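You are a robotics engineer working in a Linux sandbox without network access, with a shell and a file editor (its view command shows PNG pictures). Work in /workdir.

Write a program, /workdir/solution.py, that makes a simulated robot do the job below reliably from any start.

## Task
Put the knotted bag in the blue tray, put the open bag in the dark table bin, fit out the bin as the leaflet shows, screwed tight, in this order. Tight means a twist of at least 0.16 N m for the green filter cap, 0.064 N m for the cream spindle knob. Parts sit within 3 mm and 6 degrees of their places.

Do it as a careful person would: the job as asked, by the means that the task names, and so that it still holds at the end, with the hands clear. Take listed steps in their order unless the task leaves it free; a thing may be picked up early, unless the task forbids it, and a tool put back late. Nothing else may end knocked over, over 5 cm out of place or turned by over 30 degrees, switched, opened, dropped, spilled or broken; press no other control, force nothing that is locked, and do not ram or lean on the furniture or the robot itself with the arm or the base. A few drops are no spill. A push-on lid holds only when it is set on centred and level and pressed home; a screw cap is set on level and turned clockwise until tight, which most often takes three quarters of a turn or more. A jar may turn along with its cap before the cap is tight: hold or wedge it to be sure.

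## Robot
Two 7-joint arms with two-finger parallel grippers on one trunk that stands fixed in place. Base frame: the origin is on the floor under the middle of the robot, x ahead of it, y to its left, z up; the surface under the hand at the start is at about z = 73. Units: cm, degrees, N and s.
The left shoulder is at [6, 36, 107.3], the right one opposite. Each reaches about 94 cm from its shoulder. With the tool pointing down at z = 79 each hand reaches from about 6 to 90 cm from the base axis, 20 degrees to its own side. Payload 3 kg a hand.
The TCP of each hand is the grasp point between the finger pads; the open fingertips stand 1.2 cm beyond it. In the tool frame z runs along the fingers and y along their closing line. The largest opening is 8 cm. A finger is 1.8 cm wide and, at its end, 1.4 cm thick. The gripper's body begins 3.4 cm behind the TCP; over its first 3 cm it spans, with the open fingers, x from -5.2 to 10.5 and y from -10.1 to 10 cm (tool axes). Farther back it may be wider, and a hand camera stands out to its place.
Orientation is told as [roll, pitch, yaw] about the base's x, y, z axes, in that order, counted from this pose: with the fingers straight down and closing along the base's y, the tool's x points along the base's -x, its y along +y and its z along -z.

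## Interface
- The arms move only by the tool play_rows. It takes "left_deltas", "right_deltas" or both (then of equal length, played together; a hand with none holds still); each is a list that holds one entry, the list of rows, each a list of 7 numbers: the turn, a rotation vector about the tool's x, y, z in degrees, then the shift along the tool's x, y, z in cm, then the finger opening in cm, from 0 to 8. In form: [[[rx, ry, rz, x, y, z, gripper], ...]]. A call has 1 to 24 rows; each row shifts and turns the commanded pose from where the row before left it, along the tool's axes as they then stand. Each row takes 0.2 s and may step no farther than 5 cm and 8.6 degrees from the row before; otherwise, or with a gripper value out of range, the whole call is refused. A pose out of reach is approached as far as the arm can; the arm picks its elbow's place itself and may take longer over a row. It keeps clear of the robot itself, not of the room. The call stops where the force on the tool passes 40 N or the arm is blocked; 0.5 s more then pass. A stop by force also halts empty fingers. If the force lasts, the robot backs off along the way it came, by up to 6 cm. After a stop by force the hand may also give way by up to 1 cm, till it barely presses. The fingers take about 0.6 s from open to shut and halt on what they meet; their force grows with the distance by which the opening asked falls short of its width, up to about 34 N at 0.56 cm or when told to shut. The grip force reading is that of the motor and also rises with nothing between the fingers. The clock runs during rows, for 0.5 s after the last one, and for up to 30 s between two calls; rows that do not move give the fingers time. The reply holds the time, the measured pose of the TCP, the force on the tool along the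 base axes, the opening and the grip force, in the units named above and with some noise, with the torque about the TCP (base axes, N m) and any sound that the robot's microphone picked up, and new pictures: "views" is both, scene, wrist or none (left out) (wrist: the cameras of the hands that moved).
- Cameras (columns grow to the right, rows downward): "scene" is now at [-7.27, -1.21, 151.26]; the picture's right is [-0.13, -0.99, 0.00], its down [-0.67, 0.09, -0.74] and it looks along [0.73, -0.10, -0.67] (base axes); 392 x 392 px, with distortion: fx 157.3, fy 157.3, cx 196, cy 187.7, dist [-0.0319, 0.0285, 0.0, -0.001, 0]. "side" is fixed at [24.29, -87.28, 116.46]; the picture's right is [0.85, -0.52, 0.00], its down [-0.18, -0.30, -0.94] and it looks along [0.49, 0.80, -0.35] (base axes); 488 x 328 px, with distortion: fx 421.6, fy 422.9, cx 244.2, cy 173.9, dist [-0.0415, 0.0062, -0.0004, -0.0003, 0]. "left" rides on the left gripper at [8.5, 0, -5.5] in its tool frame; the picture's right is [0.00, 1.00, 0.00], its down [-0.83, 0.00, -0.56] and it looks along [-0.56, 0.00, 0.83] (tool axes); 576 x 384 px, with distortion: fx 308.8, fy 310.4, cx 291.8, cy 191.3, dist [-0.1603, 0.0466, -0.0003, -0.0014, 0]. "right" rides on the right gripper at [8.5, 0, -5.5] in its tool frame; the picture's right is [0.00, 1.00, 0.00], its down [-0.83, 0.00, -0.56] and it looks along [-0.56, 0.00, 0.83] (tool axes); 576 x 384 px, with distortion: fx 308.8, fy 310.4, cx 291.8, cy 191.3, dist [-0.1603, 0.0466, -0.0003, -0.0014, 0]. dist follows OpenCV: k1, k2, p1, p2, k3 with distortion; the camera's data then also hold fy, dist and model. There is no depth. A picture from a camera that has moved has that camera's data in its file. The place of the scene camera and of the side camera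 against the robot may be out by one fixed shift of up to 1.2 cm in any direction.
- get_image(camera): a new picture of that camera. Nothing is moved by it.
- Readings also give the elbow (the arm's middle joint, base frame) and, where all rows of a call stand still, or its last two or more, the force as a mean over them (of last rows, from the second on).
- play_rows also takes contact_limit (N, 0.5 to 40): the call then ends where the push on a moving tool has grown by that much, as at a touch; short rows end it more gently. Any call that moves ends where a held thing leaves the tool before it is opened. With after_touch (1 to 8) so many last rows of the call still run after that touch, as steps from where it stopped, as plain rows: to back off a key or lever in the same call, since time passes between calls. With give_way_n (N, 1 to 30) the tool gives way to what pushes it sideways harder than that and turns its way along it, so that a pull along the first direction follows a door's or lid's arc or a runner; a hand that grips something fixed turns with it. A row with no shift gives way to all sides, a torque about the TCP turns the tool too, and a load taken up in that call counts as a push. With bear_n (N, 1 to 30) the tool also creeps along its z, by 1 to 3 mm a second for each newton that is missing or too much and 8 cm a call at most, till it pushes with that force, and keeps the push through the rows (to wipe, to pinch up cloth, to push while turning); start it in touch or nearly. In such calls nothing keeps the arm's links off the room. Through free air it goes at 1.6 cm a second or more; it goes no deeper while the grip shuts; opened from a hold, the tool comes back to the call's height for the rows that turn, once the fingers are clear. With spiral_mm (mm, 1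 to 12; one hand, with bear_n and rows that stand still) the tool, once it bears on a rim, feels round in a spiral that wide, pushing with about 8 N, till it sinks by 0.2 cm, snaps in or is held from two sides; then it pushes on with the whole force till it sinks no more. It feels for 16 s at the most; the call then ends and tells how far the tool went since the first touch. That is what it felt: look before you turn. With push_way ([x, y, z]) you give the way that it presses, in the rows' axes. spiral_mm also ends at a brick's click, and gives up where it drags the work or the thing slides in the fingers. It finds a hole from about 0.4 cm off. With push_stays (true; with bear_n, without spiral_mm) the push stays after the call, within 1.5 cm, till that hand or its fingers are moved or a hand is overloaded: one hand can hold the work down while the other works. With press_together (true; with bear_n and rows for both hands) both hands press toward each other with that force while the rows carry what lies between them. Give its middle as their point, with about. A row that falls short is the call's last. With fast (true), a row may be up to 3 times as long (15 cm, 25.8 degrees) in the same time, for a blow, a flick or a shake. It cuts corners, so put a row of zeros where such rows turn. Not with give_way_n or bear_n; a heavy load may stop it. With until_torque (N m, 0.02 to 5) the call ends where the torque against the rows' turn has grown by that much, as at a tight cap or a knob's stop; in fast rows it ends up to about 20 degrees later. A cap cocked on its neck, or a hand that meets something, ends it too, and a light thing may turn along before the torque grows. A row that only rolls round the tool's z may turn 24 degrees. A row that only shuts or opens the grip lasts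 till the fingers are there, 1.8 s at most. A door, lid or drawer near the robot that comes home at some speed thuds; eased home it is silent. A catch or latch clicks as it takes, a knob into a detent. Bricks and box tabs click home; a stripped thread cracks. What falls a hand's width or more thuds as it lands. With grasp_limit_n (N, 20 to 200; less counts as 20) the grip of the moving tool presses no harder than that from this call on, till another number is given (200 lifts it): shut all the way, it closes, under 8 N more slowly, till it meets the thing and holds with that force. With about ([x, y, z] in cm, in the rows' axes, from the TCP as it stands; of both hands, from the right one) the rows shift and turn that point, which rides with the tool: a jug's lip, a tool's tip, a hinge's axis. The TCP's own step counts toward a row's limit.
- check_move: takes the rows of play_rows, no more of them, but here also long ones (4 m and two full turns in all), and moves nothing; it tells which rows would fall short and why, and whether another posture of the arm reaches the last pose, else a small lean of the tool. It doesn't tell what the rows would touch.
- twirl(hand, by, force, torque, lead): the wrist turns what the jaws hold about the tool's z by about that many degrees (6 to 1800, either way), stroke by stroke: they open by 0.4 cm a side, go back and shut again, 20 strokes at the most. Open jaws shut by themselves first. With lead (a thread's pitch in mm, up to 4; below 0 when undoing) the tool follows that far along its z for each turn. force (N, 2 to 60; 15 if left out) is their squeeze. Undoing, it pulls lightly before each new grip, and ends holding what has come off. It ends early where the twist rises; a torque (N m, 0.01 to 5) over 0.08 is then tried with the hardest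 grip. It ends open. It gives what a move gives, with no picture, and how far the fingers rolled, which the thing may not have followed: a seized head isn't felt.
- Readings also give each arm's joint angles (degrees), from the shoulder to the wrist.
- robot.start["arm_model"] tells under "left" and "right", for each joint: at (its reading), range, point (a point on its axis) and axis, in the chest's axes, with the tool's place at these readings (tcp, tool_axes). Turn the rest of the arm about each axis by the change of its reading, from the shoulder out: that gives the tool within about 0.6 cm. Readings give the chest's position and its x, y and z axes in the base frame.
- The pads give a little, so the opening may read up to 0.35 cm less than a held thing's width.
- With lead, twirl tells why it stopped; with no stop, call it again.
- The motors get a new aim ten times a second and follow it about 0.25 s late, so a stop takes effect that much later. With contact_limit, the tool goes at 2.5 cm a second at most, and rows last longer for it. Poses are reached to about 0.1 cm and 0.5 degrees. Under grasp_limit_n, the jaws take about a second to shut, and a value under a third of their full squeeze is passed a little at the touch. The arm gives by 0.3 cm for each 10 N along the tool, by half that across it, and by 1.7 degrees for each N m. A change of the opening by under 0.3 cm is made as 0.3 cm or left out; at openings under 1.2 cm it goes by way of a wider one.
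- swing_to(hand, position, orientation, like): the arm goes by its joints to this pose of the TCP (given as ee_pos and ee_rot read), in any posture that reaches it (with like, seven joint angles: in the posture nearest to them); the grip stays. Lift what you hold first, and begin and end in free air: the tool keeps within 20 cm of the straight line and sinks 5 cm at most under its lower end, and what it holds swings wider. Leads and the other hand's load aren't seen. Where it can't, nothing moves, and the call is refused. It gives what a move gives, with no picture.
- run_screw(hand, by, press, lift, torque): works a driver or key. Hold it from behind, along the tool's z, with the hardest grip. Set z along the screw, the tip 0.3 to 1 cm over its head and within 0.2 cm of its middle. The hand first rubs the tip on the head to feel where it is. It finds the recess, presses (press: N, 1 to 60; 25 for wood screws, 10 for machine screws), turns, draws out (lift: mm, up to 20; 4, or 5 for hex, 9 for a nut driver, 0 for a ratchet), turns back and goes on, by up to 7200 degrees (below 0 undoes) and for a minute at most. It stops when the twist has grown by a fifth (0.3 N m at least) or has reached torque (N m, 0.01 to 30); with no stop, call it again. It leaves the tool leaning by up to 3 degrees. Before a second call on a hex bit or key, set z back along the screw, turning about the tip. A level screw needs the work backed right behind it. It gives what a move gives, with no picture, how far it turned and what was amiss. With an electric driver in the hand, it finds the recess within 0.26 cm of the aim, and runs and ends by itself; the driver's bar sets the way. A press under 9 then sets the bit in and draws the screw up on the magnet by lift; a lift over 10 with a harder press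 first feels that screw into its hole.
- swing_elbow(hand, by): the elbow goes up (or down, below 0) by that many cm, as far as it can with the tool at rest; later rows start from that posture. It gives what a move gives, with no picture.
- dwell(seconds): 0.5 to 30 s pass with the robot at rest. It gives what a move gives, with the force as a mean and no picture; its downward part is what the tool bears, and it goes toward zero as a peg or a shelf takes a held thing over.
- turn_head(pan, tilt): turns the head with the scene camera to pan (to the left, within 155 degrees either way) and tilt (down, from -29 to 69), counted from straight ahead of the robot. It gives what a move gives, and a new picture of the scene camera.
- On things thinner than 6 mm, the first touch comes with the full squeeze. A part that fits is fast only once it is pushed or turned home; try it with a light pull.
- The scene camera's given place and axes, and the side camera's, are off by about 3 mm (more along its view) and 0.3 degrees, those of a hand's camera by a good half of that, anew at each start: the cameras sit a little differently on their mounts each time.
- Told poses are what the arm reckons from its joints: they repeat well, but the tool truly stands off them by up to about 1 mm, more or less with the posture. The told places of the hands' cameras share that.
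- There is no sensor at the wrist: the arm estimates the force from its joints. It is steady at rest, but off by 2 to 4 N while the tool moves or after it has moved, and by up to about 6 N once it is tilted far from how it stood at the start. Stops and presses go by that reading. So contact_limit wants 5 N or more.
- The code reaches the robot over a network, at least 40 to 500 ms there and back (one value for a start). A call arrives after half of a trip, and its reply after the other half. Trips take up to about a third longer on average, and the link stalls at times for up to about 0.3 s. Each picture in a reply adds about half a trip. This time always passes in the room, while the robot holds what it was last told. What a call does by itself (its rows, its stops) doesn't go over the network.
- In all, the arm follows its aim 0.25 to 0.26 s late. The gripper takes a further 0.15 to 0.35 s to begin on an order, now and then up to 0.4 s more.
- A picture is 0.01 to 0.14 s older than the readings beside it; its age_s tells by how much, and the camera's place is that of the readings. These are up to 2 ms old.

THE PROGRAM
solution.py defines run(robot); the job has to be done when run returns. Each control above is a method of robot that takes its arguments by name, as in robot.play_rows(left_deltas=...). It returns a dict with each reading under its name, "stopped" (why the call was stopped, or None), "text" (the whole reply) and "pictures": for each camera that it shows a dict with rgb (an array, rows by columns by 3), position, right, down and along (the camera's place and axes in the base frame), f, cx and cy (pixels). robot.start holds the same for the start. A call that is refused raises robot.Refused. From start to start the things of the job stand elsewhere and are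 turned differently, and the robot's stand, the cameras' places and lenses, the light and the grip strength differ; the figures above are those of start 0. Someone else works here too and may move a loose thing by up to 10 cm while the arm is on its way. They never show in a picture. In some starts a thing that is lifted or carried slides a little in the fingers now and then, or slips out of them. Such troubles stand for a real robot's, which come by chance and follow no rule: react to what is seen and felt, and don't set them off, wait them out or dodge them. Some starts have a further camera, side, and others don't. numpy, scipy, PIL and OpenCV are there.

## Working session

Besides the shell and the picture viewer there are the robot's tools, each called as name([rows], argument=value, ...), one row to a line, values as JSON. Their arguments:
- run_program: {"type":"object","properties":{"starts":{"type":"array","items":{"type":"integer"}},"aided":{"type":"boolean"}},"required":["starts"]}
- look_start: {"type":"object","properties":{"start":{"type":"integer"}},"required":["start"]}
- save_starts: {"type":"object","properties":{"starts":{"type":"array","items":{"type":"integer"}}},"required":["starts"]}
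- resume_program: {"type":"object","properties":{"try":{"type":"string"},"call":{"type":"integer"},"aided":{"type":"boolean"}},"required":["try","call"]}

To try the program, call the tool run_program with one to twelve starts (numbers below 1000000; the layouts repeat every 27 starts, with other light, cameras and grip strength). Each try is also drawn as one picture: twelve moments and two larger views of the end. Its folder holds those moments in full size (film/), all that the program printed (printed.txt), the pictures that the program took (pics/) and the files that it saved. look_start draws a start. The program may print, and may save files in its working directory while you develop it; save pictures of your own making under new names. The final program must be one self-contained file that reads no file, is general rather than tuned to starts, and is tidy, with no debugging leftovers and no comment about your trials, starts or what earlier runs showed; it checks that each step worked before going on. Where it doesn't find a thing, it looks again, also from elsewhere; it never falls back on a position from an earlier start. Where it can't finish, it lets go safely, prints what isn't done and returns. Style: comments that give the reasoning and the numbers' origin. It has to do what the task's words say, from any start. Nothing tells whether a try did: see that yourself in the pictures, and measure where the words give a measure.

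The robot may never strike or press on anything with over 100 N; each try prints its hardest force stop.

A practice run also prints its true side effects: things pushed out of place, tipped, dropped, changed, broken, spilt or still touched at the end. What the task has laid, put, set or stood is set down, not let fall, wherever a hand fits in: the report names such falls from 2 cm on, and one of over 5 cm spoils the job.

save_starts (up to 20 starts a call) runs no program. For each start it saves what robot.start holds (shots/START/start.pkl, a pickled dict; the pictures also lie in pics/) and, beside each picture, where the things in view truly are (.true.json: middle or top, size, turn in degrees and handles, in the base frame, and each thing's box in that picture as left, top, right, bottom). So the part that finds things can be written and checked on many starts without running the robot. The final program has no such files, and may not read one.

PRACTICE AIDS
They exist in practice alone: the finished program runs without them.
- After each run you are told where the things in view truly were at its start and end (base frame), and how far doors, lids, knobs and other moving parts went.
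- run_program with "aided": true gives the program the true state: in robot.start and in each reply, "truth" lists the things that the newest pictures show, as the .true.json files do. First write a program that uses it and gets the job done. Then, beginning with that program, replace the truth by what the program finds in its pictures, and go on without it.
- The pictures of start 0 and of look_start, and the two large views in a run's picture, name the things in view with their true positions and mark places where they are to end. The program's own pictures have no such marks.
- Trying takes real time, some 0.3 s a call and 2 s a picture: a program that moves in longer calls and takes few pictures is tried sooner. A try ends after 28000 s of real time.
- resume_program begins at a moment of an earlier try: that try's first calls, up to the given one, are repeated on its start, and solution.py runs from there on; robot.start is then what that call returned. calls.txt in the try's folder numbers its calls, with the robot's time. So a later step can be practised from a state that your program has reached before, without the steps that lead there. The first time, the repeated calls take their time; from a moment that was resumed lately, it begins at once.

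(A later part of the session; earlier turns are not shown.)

```bash
cd /workdir && ls && wc -l src/* dev/*
```

```text
dev
pics
runs
shots
solution.py
src
start0
v
    22 src/00_head.py
   197 src/10_motion.py
   288 src/20_things.py
   220 src/30_vision.py
   147 src/40_scene.py
   172 src/50_plan.py
   457 src/60_job.py
    50 dev/base.py
     3 dev/build.sh
    39 dev/cam.py
     8 dev/cheat.py
    16 dev/e1.py
    31 dev/e2.py
    49 dev/e3.py
    39 dev/e4.py
    21 dev/e5.py
     8 dev/ed.py
    61 dev/fit.py
    16 dev/fs.py
    80 dev/hook.py
    26 dev/lay.py
     2 dev/lg.sh
    55 dev/lib.py
    16 dev/mont.py
    13 dev/ov.py
    17 dev/s1.py
    10 dev/short.py
    21 dev/t1.py
     7 dev/t10.py
     8 dev/t11.py
    35 dev/t12.py
    10 dev/t13.py
    14 dev/t14.py
    20 dev/t15.py
    11 dev/t2.py
    26 dev/t3.py
     8 dev/t4.py
    17 dev/t5.py
    26 dev/t6.py
    22 dev/t7.py
     7 dev/t8.py
     8 dev/t9.py
    16 dev/tab.py
   425 dev/tab.txt
    10 dev/tq.py
    12 dev/truthmap.py
    11 dev/tt.py
    35 dev/x1.py
  2812 total
```

```bash
cd /workdir && cat src/00_head.py src/10_motion.py src/20_things.py
```

```text
"""Change the bag of a table bin and fit the bin out as its leaflet shows.

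Order of work: knotted bag into the tray, open bag into the bin, then the leaflet's steps: rim
ring, lid, charcoal filter, filter cap (screwed), two bag rolls, two spindle knobs (screwed),
brush and scent bottle.

Every thing has a small model (outline and colours). It is found by colour in pictures of the
hand cameras and pinned down by fitting the model's edges. The same models are the obstacles
from which each grip, each carrying height and each screwing stroke is chosen.

Units are cm, degrees, N and N m; places are in the robot's base frame unless said otherwise.
"""

import collections
import copy
import functools
import itertools

import cv2
import numpy as np
from scipy.ndimage import grey_opening, maximum_filter
from scipy.spatial.transform import Rotation

# ------------------------------------------------------------------ the arms

TOOL_DOWN = np.diag([-1.0, 1.0, -1.0])      # the tool's axes at roll = pitch = yaw = 0
UP = np.array([0.0, 0.0, 1.0])
WRIST_BACK, WRIST_ASIDE = 20.7, 8.8         # wrist centre from the TCP (arm_model)
REACH = 71.1                                # shoulder to wrist centre; the straight arm gives 71.9
CAMERA_MOUNT = np.array([8.5, 0.0, -5.5])   # a hand camera's nominal place in the tool's frame
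LINK_RADIUS = 5.5
GIVE = 0.047                                # cm that the arm yields for each N of a push down
ROWS_PER_CALL = 24


class Trouble(Exception):
    """A step went wrong; it may be tried anew after a fresh look."""


def unit(v):
    return v / (np.linalg.norm(v, axis=-1, keepdims=True) + 1e-12)


def turn(axis, degrees):
    return Rotation.from_rotvec(np.asarray(axis) * degrees, degrees=True).as_matrix()


def tool_axes(yaw, pitch=0.0, roll=0.0):
    """Below zero, pitch leans the hand back to its camera's side, about the closing line."""
    angles = np.stack(np.broadcast_arrays(roll, pitch, yaw), axis=-1)
    return Rotation.from_euler("xyz", angles, degrees=True).as_matrix() @ TOOL_DOWN


def swing(a, b):
    """The shortest rotation that takes direction a to direction b."""
    normal = np.cross(a, b) + [0.0, 1e-9, 0.0]      # the small part settles the way where they are opposed
    size = np.linalg.norm(normal)
    return turn(normal / size, np.degrees(np.arctan2(size, np.dot(a, b))))


def angle_between(a, b):
    return np.degrees(Rotation.from_matrix(a.T @ b).magnitude())


class Arm:
    """One arm: its readings, and moves to poses in the base frame."""

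    def __init__(self, robot, side):
        self.robot, self.side = robot, side
        self.outward = 1.0 if side == "left" else -1.0
        start = robot.start
        self.shoulder = np.add(start["chest position"], start["arm_model"][side]["point"][0])
        self.opening = min(8.0, start[side + "_gripper_width"])
        self.held = None            # the part in the fingers,
        self.held_pos = None        # its foot and
        self.held_axis = None       # its axis, in the tool's frame
        self.mount = CAMERA_MOUNT
        self.board_hue = np.zeros(2)    # as its camera renders it
        self._read(start)

    def _read(self, reply):
        roll, pitch, yaw = reply[self.side + "_ee_rot"]
        self.axes = tool_axes(yaw, pitch, roll)
        self.pos = np.array(reply[self.side + "_ee_pos"], float)
        self.force = np.array(reply[self.side + "_ft_force"], float)
        self.torque = np.array(reply[self.side + "_wrist_torque"], float)
        self.width = reply[self.side + "_gripper_width"]
        self.stopped = reply["stopped"]
        self.picture = reply.get("pictures", {}).get(self.side)

    def angles(self, axes):
        """Yaw, pitch and roll, the yaw counted within the turn that the last joint allows."""
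        roll, pitch, yaw = Rotation.from_matrix(axes @ TOOL_DOWN).as_euler("xyz", degrees=True)
        middle = -60.0 * self.outward
        return np.array([(yaw - middle + 180.0) % 360.0 - 180.0 + middle, pitch, roll])

    def posture(self, pos, axes):
        """For one pose or many: wrist centre, the way from it up the forearm, the last joint's angle."""
        along = axes[..., 2]
        top = pos - WRIST_BACK * along
        forearm = unit(self.shoulder - top)
        for _ in range(2):
            aside = unit(forearm - along * (forearm * along).sum(axis=-1, keepdims=True))
            wrist = top + WRIST_ASIDE * aside
            span = np.linalg.norm(self.shoulder - wrist, axis=-1, keepdims=True)
            line = (self.shoulder - wrist) / span
            # Triangle of upper arm (32.7) and forearm (39.3), whose roll axis is 12 degrees steeper.
            rise = np.arccos(np.clip((span ** 2 + 39.3 ** 2 - 32.7 ** 2) / (2 * span * 39.3), -1, 1)) + 0.21
            forearm = np.cos(rise) * line + np.sin(rise) * unit(UP - line * line[..., 2:])
        x, y, _ = np.einsum("...i,...ij->j...", aside, axes)
        joint = np.degrees(np.arctan2(self.outward * y, x))
        return wrist, forearm, (joint + 225.0) % 360.0 - 225.0

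    def spare_reach(self, pos, axes):
        """How far the arm is from being stretched (cm); below 0 where it can't take the pose."""
        wrist, forearm, joint = self.posture(pos, axes)
        in_range = (-190.0 < joint) & (joint < 100.0)       # the last joint's, less 19 degrees at each end
        bent = (forearm * axes[..., 2]).sum(axis=-1) > -0.96        # a straight wrist would flip over
        return np.where(in_range & bent, REACH - np.linalg.norm(self.shoulder - wrist, axis=-1), -1.0)

    def path(self, start, goal, step):
        """Poses on the straight line from start to goal, one for each row."""
        a, b = self.angles(start[1]), self.angles(goal[1])
        count = int(max(1, np.ceil(np.linalg.norm(goal[0] - start[0]) / step), np.ceil(np.abs(b - a).sum() / 7.5)))
        return [(start[0] + (goal[0] - start[0]) * k / count, tool_axes(*(a + (b - a) * k / count)))
                for k in range(1, count + 1)]

    def play(self, poses, **options):
        """Step through poses, counted from the measured one. True if no call was stopped."""
        pos, axes, rows = self.pos, self.axes, []
        for new_pos, new_axes in poses:
            spin = Rotation.from_matrix(axes.T @ new_axes).as_rotvec(degrees=True)
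            rows.append([float(v) for v in (*spin, *((new_pos - pos) @ axes), self.opening)])
            pos, axes = new_pos, new_axes
        for first in range(0, len(rows), ROWS_PER_CALL):
            chunk = {self.side + "_deltas": [rows[first:first + ROWS_PER_CALL]]}
            try:
                self._read(self.robot.play_rows(**chunk, **options))
            except self.robot.Refused as refusal:
                raise Trouble(f"a move was refused ({refusal})") from refusal
            if self.held and (self.width < self.held.kind.widths[0] or "left the tool" in (self.stopped or "")):
                lost, self.held = self.held, None
                raise Trouble(f"the {lost.name} left the fingers")
            if self.stopped:
                return False
        return True

    def move(self, *goals, step=3.0):
        """Go through free air by way of the goals. The arm lags by a row, so it gets one at each corner."""
        poses = [(self.pos, self.axes)]
        for goal in goals:
            poses += self.path(poses[-1], goal, step) + [goal]
        if not self.play(poses[1:-1]):
            raise Trouble(f"the {self.side} hand was stopped on its way ({self.stopped})")
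        if np.linalg.norm(self.pos - poses[-1][0]) > 0.5:
            self.settle(*poses[-1], within=0.3)

    def settle(self, pos, axes, within=0.04):
        """Joint friction leaves about 1 mm; asking again for what is missing works that off."""
        for _ in range(5):
            if np.linalg.norm((pos - self.pos) * [1, 1, 0.4]) < within and angle_between(self.axes, axes) < 0.5:
                break
            self.play(self.path((self.pos, self.axes), (pos, axes), 2.0))
        if np.linalg.norm(pos - self.pos) > 0.5:
            raise Trouble(f"the {self.side} hand does not get to its place")

    def feel(self, shift, limit=6.0, step=0.25):
        """Shift slowly until something is touched. True if it was."""
        poses = self.path((self.pos, self.axes), (self.pos + shift, self.axes), step)
        return not self.play(poses, contact_limit=limit)

    def shift(self, shift, step=1.0):
        return self.play(self.path((self.pos, self.axes), (self.pos + shift, self.axes), step))

    def jaws(self, opening, squeeze=200):
        self.opening = float(opening)
        self.play([(self.pos, self.axes)], grasp_limit_n=squeeze)

    def look(self):
        self.play([(self.pos, self.axes)], views="wrist")
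        return View(self.picture, self)

    def links(self, pos, axes):
        """Middles of balls of LINK_RADIUS that cover wrist and forearm. Both forearms bulge to the right."""
        wrist, forearm, _ = self.posture(pos, axes)
        bulge = 7.5 * unit(np.cross(forearm, axes[..., 2]))
        balls = [wrist + out * bulge + up * forearm for out, up in ((0, 0), (0.5, 0), (1, 0), (1, 8), (0.5, 16), (0, 24))]
        return np.stack([pos - WRIST_BACK * axes[..., 2], *balls], axis=-2)

    @property
    def load(self):
        """The held part, where it is now."""
        return self.held.placed(self.pos + self.axes @ self.held_pos, swing(UP, self.axes @ self.held_axis))

    def pose_for(self, foot, yaw):
        """The tool's pose that has the held part upright with its foot at that point."""
        axes = tool_axes(yaw)
        axes = swing(axes @ self.held_axis, UP) @ axes
        return foot - axes @ self.held_pos, axes


@functools.lru_cache(maxsize=None)
def hand_points(opening):
    """Points on the hand's lower surface in the tool's frame: (fingers, the rest).

    The sizes are those of the robot's description and of pictures of one hand taken by the other.
    """
    fingers = [(x, side * (opening / 2 + y), z) for side in (-1, 1) for x in (-0.95, 0.0, 0.95)
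               for y, z in ((0.0, 1.2), (1.4, 1.2), (1.4, -0.6), (2.0, -1.4), (2.6, -2.2))]
    body = [(x * half_x, y, z) for z, half_x, half_y in ((-3.4, 2.0, 9.8), (-4.8, 2.3, 10.3), (-7.0, 2.7, 10.4),
                                                         (-10.3, 3.2, 10.4))
            for x in (-1, 0, 1) for y in np.linspace(-half_y, half_y, 15)]
    back_box = [(x, y, z) for x in (-3.3, -5.3) for y in (-1.6, 0.0, 1.6) for z in (-4.6, -5.8, -7.0, -8.3)]
    camera = [(x, y, z) for x, z in ((4.0, -8.6), (5.7, -7.8), (7.3, -6.4), (8.4, -5.6), (9.5, -4.9), (10.9, -7.0))
              for y in (-1.4, 0.0, 1.4)]
    flange = [(4.6 * np.cos(a), 4.6 * np.sin(a), z) for z in (-10.5, -14.0, -18.0)
              for a in np.linspace(0, 2 * np.pi, 12, endpoint=False)]
    handle = [(-d, side * d, -11.0) for d in (5.0, 7.2) for side in (-1, 1)]
    return np.array(fingers), np.array(body + back_box + camera + flange + handle)


# ---------------------------------------------------------------- the things

TABLE_Z = 73.0
BOARD_Z = TABLE_Z + 0.9     # the work board is 9 mm thick
WORK_X, WORK_Y = (48.0, 98.0), (-62.0, 62.0)    # the part of the table that the hands reach
FREE_X, FREE_Y = (63.0, 82.0), (-34.0, 30.0)    # the middle of it, well inside the board's edges

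# Ranges of log brightness, log(green / red) and log(green / blue), each less that of the beige
# board in the same picture, which takes out exposure and colour cast. Measured on the parts.
COLOURS = {
    "green": ((-1.3, 0.4), (0.26, 0.8), (0.45, 1.3)),
    "lime": ((-0.9, 0.6), (0.11, 0.21), (0.22, 0.62)),
    "cream": ((0.08, 0.9), (0.015, 0.06), (-0.09, -0.03)),
    "pale": ((-0.5, 0.6), (-0.01, 0.12), (-0.11, 0.05)),
    "dark": ((-2.5, -0.35), (0.02, 0.1), (-0.23, -0.09)),
    "black": ((-3.5, -0.6), (-0.03, 0.2), (-0.23, 0.15)),
    "blue": ((-0.6, 0.5), (0.25, 0.39), (-0.36, -0.23)),
    "teal": ((-0.8, 0.4), (0.45, 1.1), (-0.16, -0.02)),
    "wood": ((-0.7, 0.4), (-0.25, -0.1), (0.1, 0.31)),
    "straw": ((-1.2, -0.2), (-0.12, -0.01), (0.08, 0.27)),
}


class Kind:
    """The shape of a thing, and how it is held.

    outline: (radius, height, colour of the next stretch) from the middle of the foot outward,
        up and over the top; the thing is this line turned about its axis.
    extras:  more such outlines, each with its place on the thing.
    slab:    half length, half width, height and colour of a rectangular base.
    grip:    height above the foot at which the lowest corner of the fingertips is to be.
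    grip_radius: for things taken by their wall, the wall's distance from the axis.
    widths:  the least and the most that the jaws read when they hold it.
    """

    def __init__(self, name, outline, extras=(), slab=None, grip=0.0, grip_radius=0.0, widths=(0.0, 0.0)):
        self.name, self.slab = name, slab
        self.grip, self.grip_radius, self.widths = grip, grip_radius, widths
        self.pieces = [((0.0, 0.0), outline)] + list(extras)
        self.radius = max(point[0] for point in outline)
        self.height = max(point[1] for point in outline)
        self.colour = [point[2] for point in outline if point[2] != "pale"][-1]
        self.faces = [np.array(column) for column in zip(*itertools.chain(*self.stretches()))][:4]
        self.paint, self.surround = self._colour_samples()
        self.hull = np.vstack([lathe(point, np.linspace(0, 2 * np.pi, 8 + 3 * int(point[0]), endpoint=False))
                               for point in outline])

    def stretches(self):
        """Each straight stretch of the outlines: place, its two ends, its outward normal, its colour."""
        for place, outline in self.pieces:
            yield [(np.array([*place, 0.0]), np.array(a[:2], float), np.array(b[:2], float),
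                    unit(np.array([b[1] - a[1], a[0] - b[0]], float)), a[2]) for a, b in zip(outline, outline[1:])]

    def _colour_samples(self):
        """Points on the surface with their normal, area and colour; and points just off each corner
        of the outline with the normals of the two faces that meet there."""
        paint, surround = [], []
        round_about = np.linspace(0, 2 * np.pi, 8, endpoint=False)
        for piece in itertools.islice(self.stretches(), 1):
            for place, a, b, normal, colour in piece:
                length = np.linalg.norm(b - a)
                for share in ((0.25, 0.75) if length > 1.4 else (0.5,)):
                    middle = a + share * (b - a)
                    for point, facing in zip(lathe(middle, round_about + share), lathe(normal, round_about + share)):
                        paint.append((place + point, facing, middle[0] * min(length, max(1.4, length / 2)), colour))
            for (place, _, b, before, _), (_, _, _, after, _) in zip(piece, piece[1:]):
                if before[0] * after[1] - before[1] * after[0] > 0.3 and before[0] + after[0] > 0 and not self.slab:
                    off = b + (0.5 + 0.1 * self.radius) * unit(before + after)
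                    surround += zip(place + lathe(off, round_about), lathe(before, round_about),
                                    lathe(after, round_about))
        if self.slab:
            half_x, half_y, top, colour, middle = self.slab
            for x, y in itertools.product(np.linspace(-0.9, 0.9, 5), repeat=2):
                point = np.array([middle[0] + x * half_x, middle[1] + y * half_y, top])
                paint.append((point, UP, half_x * half_y / 6, colour))
                if max(abs(x), abs(y)) > 0.8:
                    surround.append((point + 2.4 * np.array([x, y, 0]), UP, -UP))
        return [np.array(column) for column in zip(*paint)], [np.array(column) for column in zip(*surround)]

    def hides(self, points, eye, swell=-0.03):
        """Which points have a face of the thing, moved out by swell, between them and eye (in its frame)."""
        place, a, b, normal = self.faces
        start, way = points[..., None, :] - place, unit(eye - points)[..., None, :]
        # Each face is a cone: outward * radius + upward * height = level. Solve for the line of sight.
        (outward, upward), level = normal.T, (normal * a).sum(axis=1) + swell
        rest, fall = level - upward * start[..., 2], upward * way[..., 2]
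        square = outward ** 2 * (way[..., :2] ** 2).sum(axis=-1) - fall ** 2 + 1e-12
        half = outward ** 2 * (start[..., :2] * way[..., :2]).sum(axis=-1) + rest * fall
        root = np.sqrt(np.maximum(half ** 2 - square * (outward ** 2 * (start[..., :2] ** 2).sum(axis=-1) - rest ** 2), 0))
        # Of the two crossings, this is the one where the face looks toward the eye.
        distance = (np.sign(outward) * root - half) / square
        met = start + distance[..., None] * way
        flat = np.stack([np.hypot(met[..., 0], met[..., 1]), met[..., 2]], axis=-1)
        length = np.linalg.norm(b - a, axis=1)
        along = ((flat - (a + b) / 2) * (b - a)).sum(axis=-1) / length
        on_face = (np.abs((flat * normal).sum(axis=-1) - level) < 1e-3) & (np.abs(along) < length / 2 + max(swell, 0))
        return (on_face & (distance > 0.15)).any(axis=-1)

    def edges(self, eye):
        """Points and directions of the edges that show from eye, all in the thing's own frame."""
        points, directions = [], []
        for piece in self.stretches():
            seen_from = eye - piece[0][0]
            bearing, away = np.arctan2(seen_from[1], seen_from[0]), np.hypot(*seen_from[:2])
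            for (place, _, b, before, colour), (_, _, _, after, next_colour) in zip(piece, piece[1:]):
                angles = bearing + np.linspace(0, 2 * np.pi, int(12 + 14 * b[0]), endpoint=False)
                rim = lathe(b, angles)
                sight = unit(seen_from - rim)
                one, other = ((lathe(normal, angles) * sight).sum(1) for normal in (before, after))
                shows = one * other < 0
                if colour != next_colour or before @ after < 0.5:
                    shows |= (one > 0) & (other > 0)
                points.append(place + rim[shows])
                directions.append(lathe((1.0, 0.0), angles + np.pi / 2)[shows])
            for place, a, b, normal, _ in piece:
                # A wall shows as two lines, where the line of sight grazes it.
                cosine = (normal @ a - normal[1] * seen_from[2]) / (normal[0] * away + 1e-9)
                count = int(np.linalg.norm(b - a) / 0.3)
                if abs(cosine) < 1 and normal[0] > 0 and count:
                    for angle in bearing + np.array([[-1.0], [1.0]]) * np.arccos(cosine):
                        low, high = lathe(a, angle), lathe(b, angle)
                        points.append(place + low + (np.arange(count)[:, None] + 0.5) / count * (high - low))
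                        directions.append(np.repeat(unit(high - low), count, axis=0))
        if self.slab:
            half_x, half_y, top, _, middle = self.slab
            corners = np.array([(middle[0] + x * half_x, middle[1] + y * half_y, top)
                                for x, y in ((-1, -1), (1, -1), (1, 1), (-1, 1), (-1, -1))])
            for a, b in zip(corners, corners[1:]):
                points.append(a + np.linspace(0.1, 0.9, 25)[:, None] * (b - a))
                directions.append(np.tile(unit(b - a), (25, 1)))
        return np.vstack(points), np.vstack(directions)


def lathe(point, angles):
    """A (radius, height) pair turned about the z axis by each of the angles."""
    return np.stack([point[0] * np.cos(angles), point[0] * np.sin(angles), np.full(len(angles), point[1])], axis=1)


def socket(inner, top):
    return [(inner + 0.31, 1.5, "dark"), (inner + 0.31, top, "dark"), (inner, top, "dark"), (inner, 1.5, "dark")]


# All sizes were measured in close pictures of the parts. The bin's frame has its origin under
# the middle of the drum; its y axis points from the sockets to the drum.
SPINDLES = ((-3.3, -10.2), (3.3, -10.2))
BRUSH_SOCKET, BOTTLE_SOCKET = (-3.3, -15.5), (3.3, -15.5)
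SPINDLE = [(0.37, 1.8, "pale"), (0.37, 8.0, "pale"), (0.3, 8.1, "pale"), (0.3, 9.4, "pale"), (0, 9.4, "pale")]

BIN = Kind("bin", [(5.8, 1.5, "dark"), (6.55, 14.6, "dark"), (6.3, 14.6, "black"), (5.55, 1.6, "black"),
                   (0, 1.6, "dark")],
           extras=[(BRUSH_SOCKET, socket(2.04, 3.0)), (BOTTLE_SOCKET, socket(1.64, 3.82)),
                   (SPINDLES[0], SPINDLE), (SPINDLES[1], SPINDLE)],
           slab=(7.2, 13.0, 1.35, "dark", (0.0, -5.5)))
TRAY = Kind("tray", [(5.0, 0.4, "blue"), (0, 0.4, "blue")], slab=(6.45, 6.45, 3.45, "blue", (0.0, 0.0)))
KNOTTED_BAG = Kind("knotted bag", [(0, 0, "green"), (3.4, 0, "green"), (4.6, 3.0, "green"), (4.6, 7.5, "green"),
                                   (3.3, 10.0, "green"), (0.9, 12.4, "green"), (1.9, 16.5, "green"),
                                   (0, 16.5, "green")], grip=13.0, widths=(1.0, 3.2))
OPEN_BAG = Kind("open bag", [(0, 0, "green"), (4.0, 0, "green"), (5.0, 10.9, "green"), (4.95, 10.9, "green"),
                             (4.0, 0.5, "pale"), (2.6, 0.3, "green"), (0, 0.3, "green")],
                grip=9.15, grip_radius=4.9, widths=(0.06, 0.7))
RING = Kind("rim ring", [(5.55, 0, "lime"), (6.15, 0, "lime"), (6.15, 0.8, "lime"), (6.95, 0.8, "lime"),
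                         (6.95, 2.15, "lime"), (5.57, 2.2, "lime"), (5.55, 0, "lime"), (6.15, 0, "lime")],
            grip=0.7, grip_radius=6.25, widths=(1.1, 1.8))
LID = Kind("lid", [(5.4, 0.7, "pale"), (6.7, 0.7, "pale"), (6.68, 1.1, "cream"), (1.9, 1.7, "pale"),
                   (1.9, 3.6, "cream"), (1.55, 3.6, "pale"), (1.55, 2.6, "pale")], grip=2.1, widths=(3.5, 4.1))
FILTER = Kind("filter", [(0, 0, "dark"), (1.47, 0, "dark"), (1.47, 2.17, "dark"), (0, 2.2, "dark")],
              grip=1.1, widths=(2.6, 3.2))
CAP = Kind("filter cap", [(0, 0, "lime"), (2.45, 0, "lime"), (2.45, 2.68, "lime"), (0, 2.7, "lime")],
           grip=0.8, widths=(4.5, 5.2))
ROLL = Kind("bag roll", [(0.45, 0, "green"), (1.73, 0, "green"), (1.74, 1.75, "pale"), (1.74, 4.25, "green"),
                         (1.72, 6.18, "green"), (0.45, 6.2, "green"), (0.45, 5.9, "green")],
            grip=4.4, widths=(3.1, 3.7))
KNOB = Kind("spindle knob", [(0.7, 0.35, "pale"), (1.36, 0.4, "pale"), (1.36, 1.6, "cream"), (1.12, 1.88, "cream"),
                             (0, 1.9, "cream")], grip=0.45, widths=(2.4, 3.0))
BRUSH = Kind("brush", [(0, 0, "straw"), (1.85, 0, "straw"), (1.8, 2.0, "wood"), (1.95, 2.4, "wood"),
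                       (1.9, 3.2, "wood"), (1.5, 3.7, "wood"), (0.87, 4.0, "wood"), (0.87, 5.2, "wood"),
                       (1.4, 5.8, "wood"), (1.42, 6.9, "wood"), (1.15, 7.4, "wood"), (0.6, 7.67, "wood"),
                       (0, 7.7, "wood")], grip=5.4, widths=(2.4, 3.1))
BOTTLE = Kind("scent bottle", [(0, 0, "pale"), (1.55, 0.05, "pale"), (1.56, 6.6, "pale"), (0.8, 7.5, "pale"),
                               (1.03, 7.7, "teal"), (1.03, 9.72, "teal"), (0, 9.8, "teal")],
              grip=7.8, widths=(1.7, 2.3))
BAGS = (KNOTTED_BAG, OPEN_BAG)
REVERSIBLE = (FILTER, ROLL)     # the same at both ends

# length: degrees from the start of the thread to its end; lead: cm for each turn; twist: what the
# task calls tight. The lid turns along under its cap at about 0.018 N m for each N that presses
# it down, so 25 N hold it against well over twice that twist. The knob is squeezed lightly: then
# the pads slip at about 0.4 N m, which spares its thread.
Thread = collections.namedtuple("Thread", "length lead twist press squeeze")
THREADS = {CAP: Thread(530.0, 0.3, 0.16, 25.0, 200), KNOB: Thread(2140.0, 0.1, 0.064, 7.0, 20)}


class Thing:
    """A thing of the job: where the middle of its foot is, how it is turned, and where it belongs.

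    seat is the place for its foot in the frame of its host.
    """

    def __init__(self, kind, host=None, seat=None):
        self.kind, self.name = kind, kind.name
        self.host, self.seat = host, seat
        self.pos, self.axes = None, np.eye(3)       # no place while it is in a hand or lost
        self.rests_on = None        # the thing that it stands in or on, if any
        self.turned = 0.0           # how far it has been screwed on
        self.askew = kind is RING   # it may lean: the ring can lie over the board's edge, and so can what fell

    def placed(self, pos, axes):
        """A double of the thing at another pose."""
        double = copy.copy(self)
        double.pos, double.axes = pos, axes
        return double

    @property
    def seated(self):
        return self.host is not None and self.rests_on is self.host

    @property
    def middle(self):
        return self.at(0, 0, self.kind.height / 2)

    @property
    def tilt(self):
        return np.degrees(np.arccos(np.clip(self.axes[2, 2], -1, 1)))

    @property
    def home(self):
        """Where its foot belongs; for a screwed part, at the depth that it has reached on the thread."""
        thread = THREADS.get(self.kind)
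        rest = thread.lead * max(thread.length - self.turned, 0) / 360 if thread else 0.0
        return self.host.at(*self.seat) + rest * UP

    @property
    def base(self):
        """The lowest thing of the stack that it is part of."""
        return self.rests_on.base if self.rests_on else self

    def rides_on(self, thing):
        return self.rests_on is not None and (self.rests_on is thing or self.rests_on.rides_on(thing))

    def at(self, x, y, z):
        return self.pos + self.axes @ np.array([x, y, z])

    def columns(self):
        """The room it takes, as upright columns: x, y, half length, half width, turn, corner radius, top."""
        columns, lean = [], np.sin(np.radians(self.tilt))
        for place, outline in self.kind.pieces:
            levels = [(r, z) for r, z, _ in outline if r > 0]
            if lean < 0.2:
                levels = [(r, z) for r, z in levels if not any(s >= r - 0.05 and (h - z) * self.axes[2, 2] > 0
                                                               for s, h in levels)]
            else:
                levels += [np.mean(pair, axis=0) for pair in zip(levels, levels[1:])]
            for radius, height in levels:
                x, y, z = self.at(*place, height)
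                columns.append((x, y, 0.0, 0.0, 0.0, radius, z + radius * lean))
        if self.kind.slab:
            half_x, half_y, top, _, middle = self.kind.slab
            x, y, z = self.at(*middle, top + 0.1)
            columns.append((x, y, half_x, half_y, np.arctan2(self.axes[1, 0], self.axes[0, 0]), 0.0, z))
        return columns


def aside_and_above(points, things):
    """For each point and each column of the things: how far the point is beside it, and above it."""
    board = (0.0, 0.0, 0.0, 0.0, 0.0, 999.0, BOARD_Z)
    columns = [board] + [column for thing in things for column in thing.columns()]
    x, y, half_x, half_y, angle, radius, top = np.array(columns, np.float32).T
    points = points.astype(np.float32)
    dx, dy = points[..., 0, None] - x, points[..., 1, None] - y
    along = np.abs(dx * np.cos(angle) + dy * np.sin(angle)) - half_x
    across = np.abs(dy * np.cos(angle) - dx * np.sin(angle)) - half_y
    aside = np.hypot(np.maximum(along, 0), np.maximum(across, 0)) + np.minimum(np.maximum(along, across), 0) - radius
    return aside, points[..., 2, None] - top


def floor_under(points, things, radius=0.0):
    """The height of the highest of the things, or else of the board, within radius of each point."""
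    aside, above = aside_and_above(points, things)
    return points[..., 2] - np.where(aside < radius, above, np.inf).min(axis=-1)


def gaps(points, things, board=False):
    """Each point's distance from the nearest of the things (or the board); below 0 inside one."""
    aside, above = aside_and_above(points, things)
    distance = np.hypot(np.maximum(aside, 0), np.maximum(above, 0)) + np.minimum(np.maximum(aside, above), 0)
    return distance[..., 0 if board else 1:].min(axis=-1, initial=np.inf)
```

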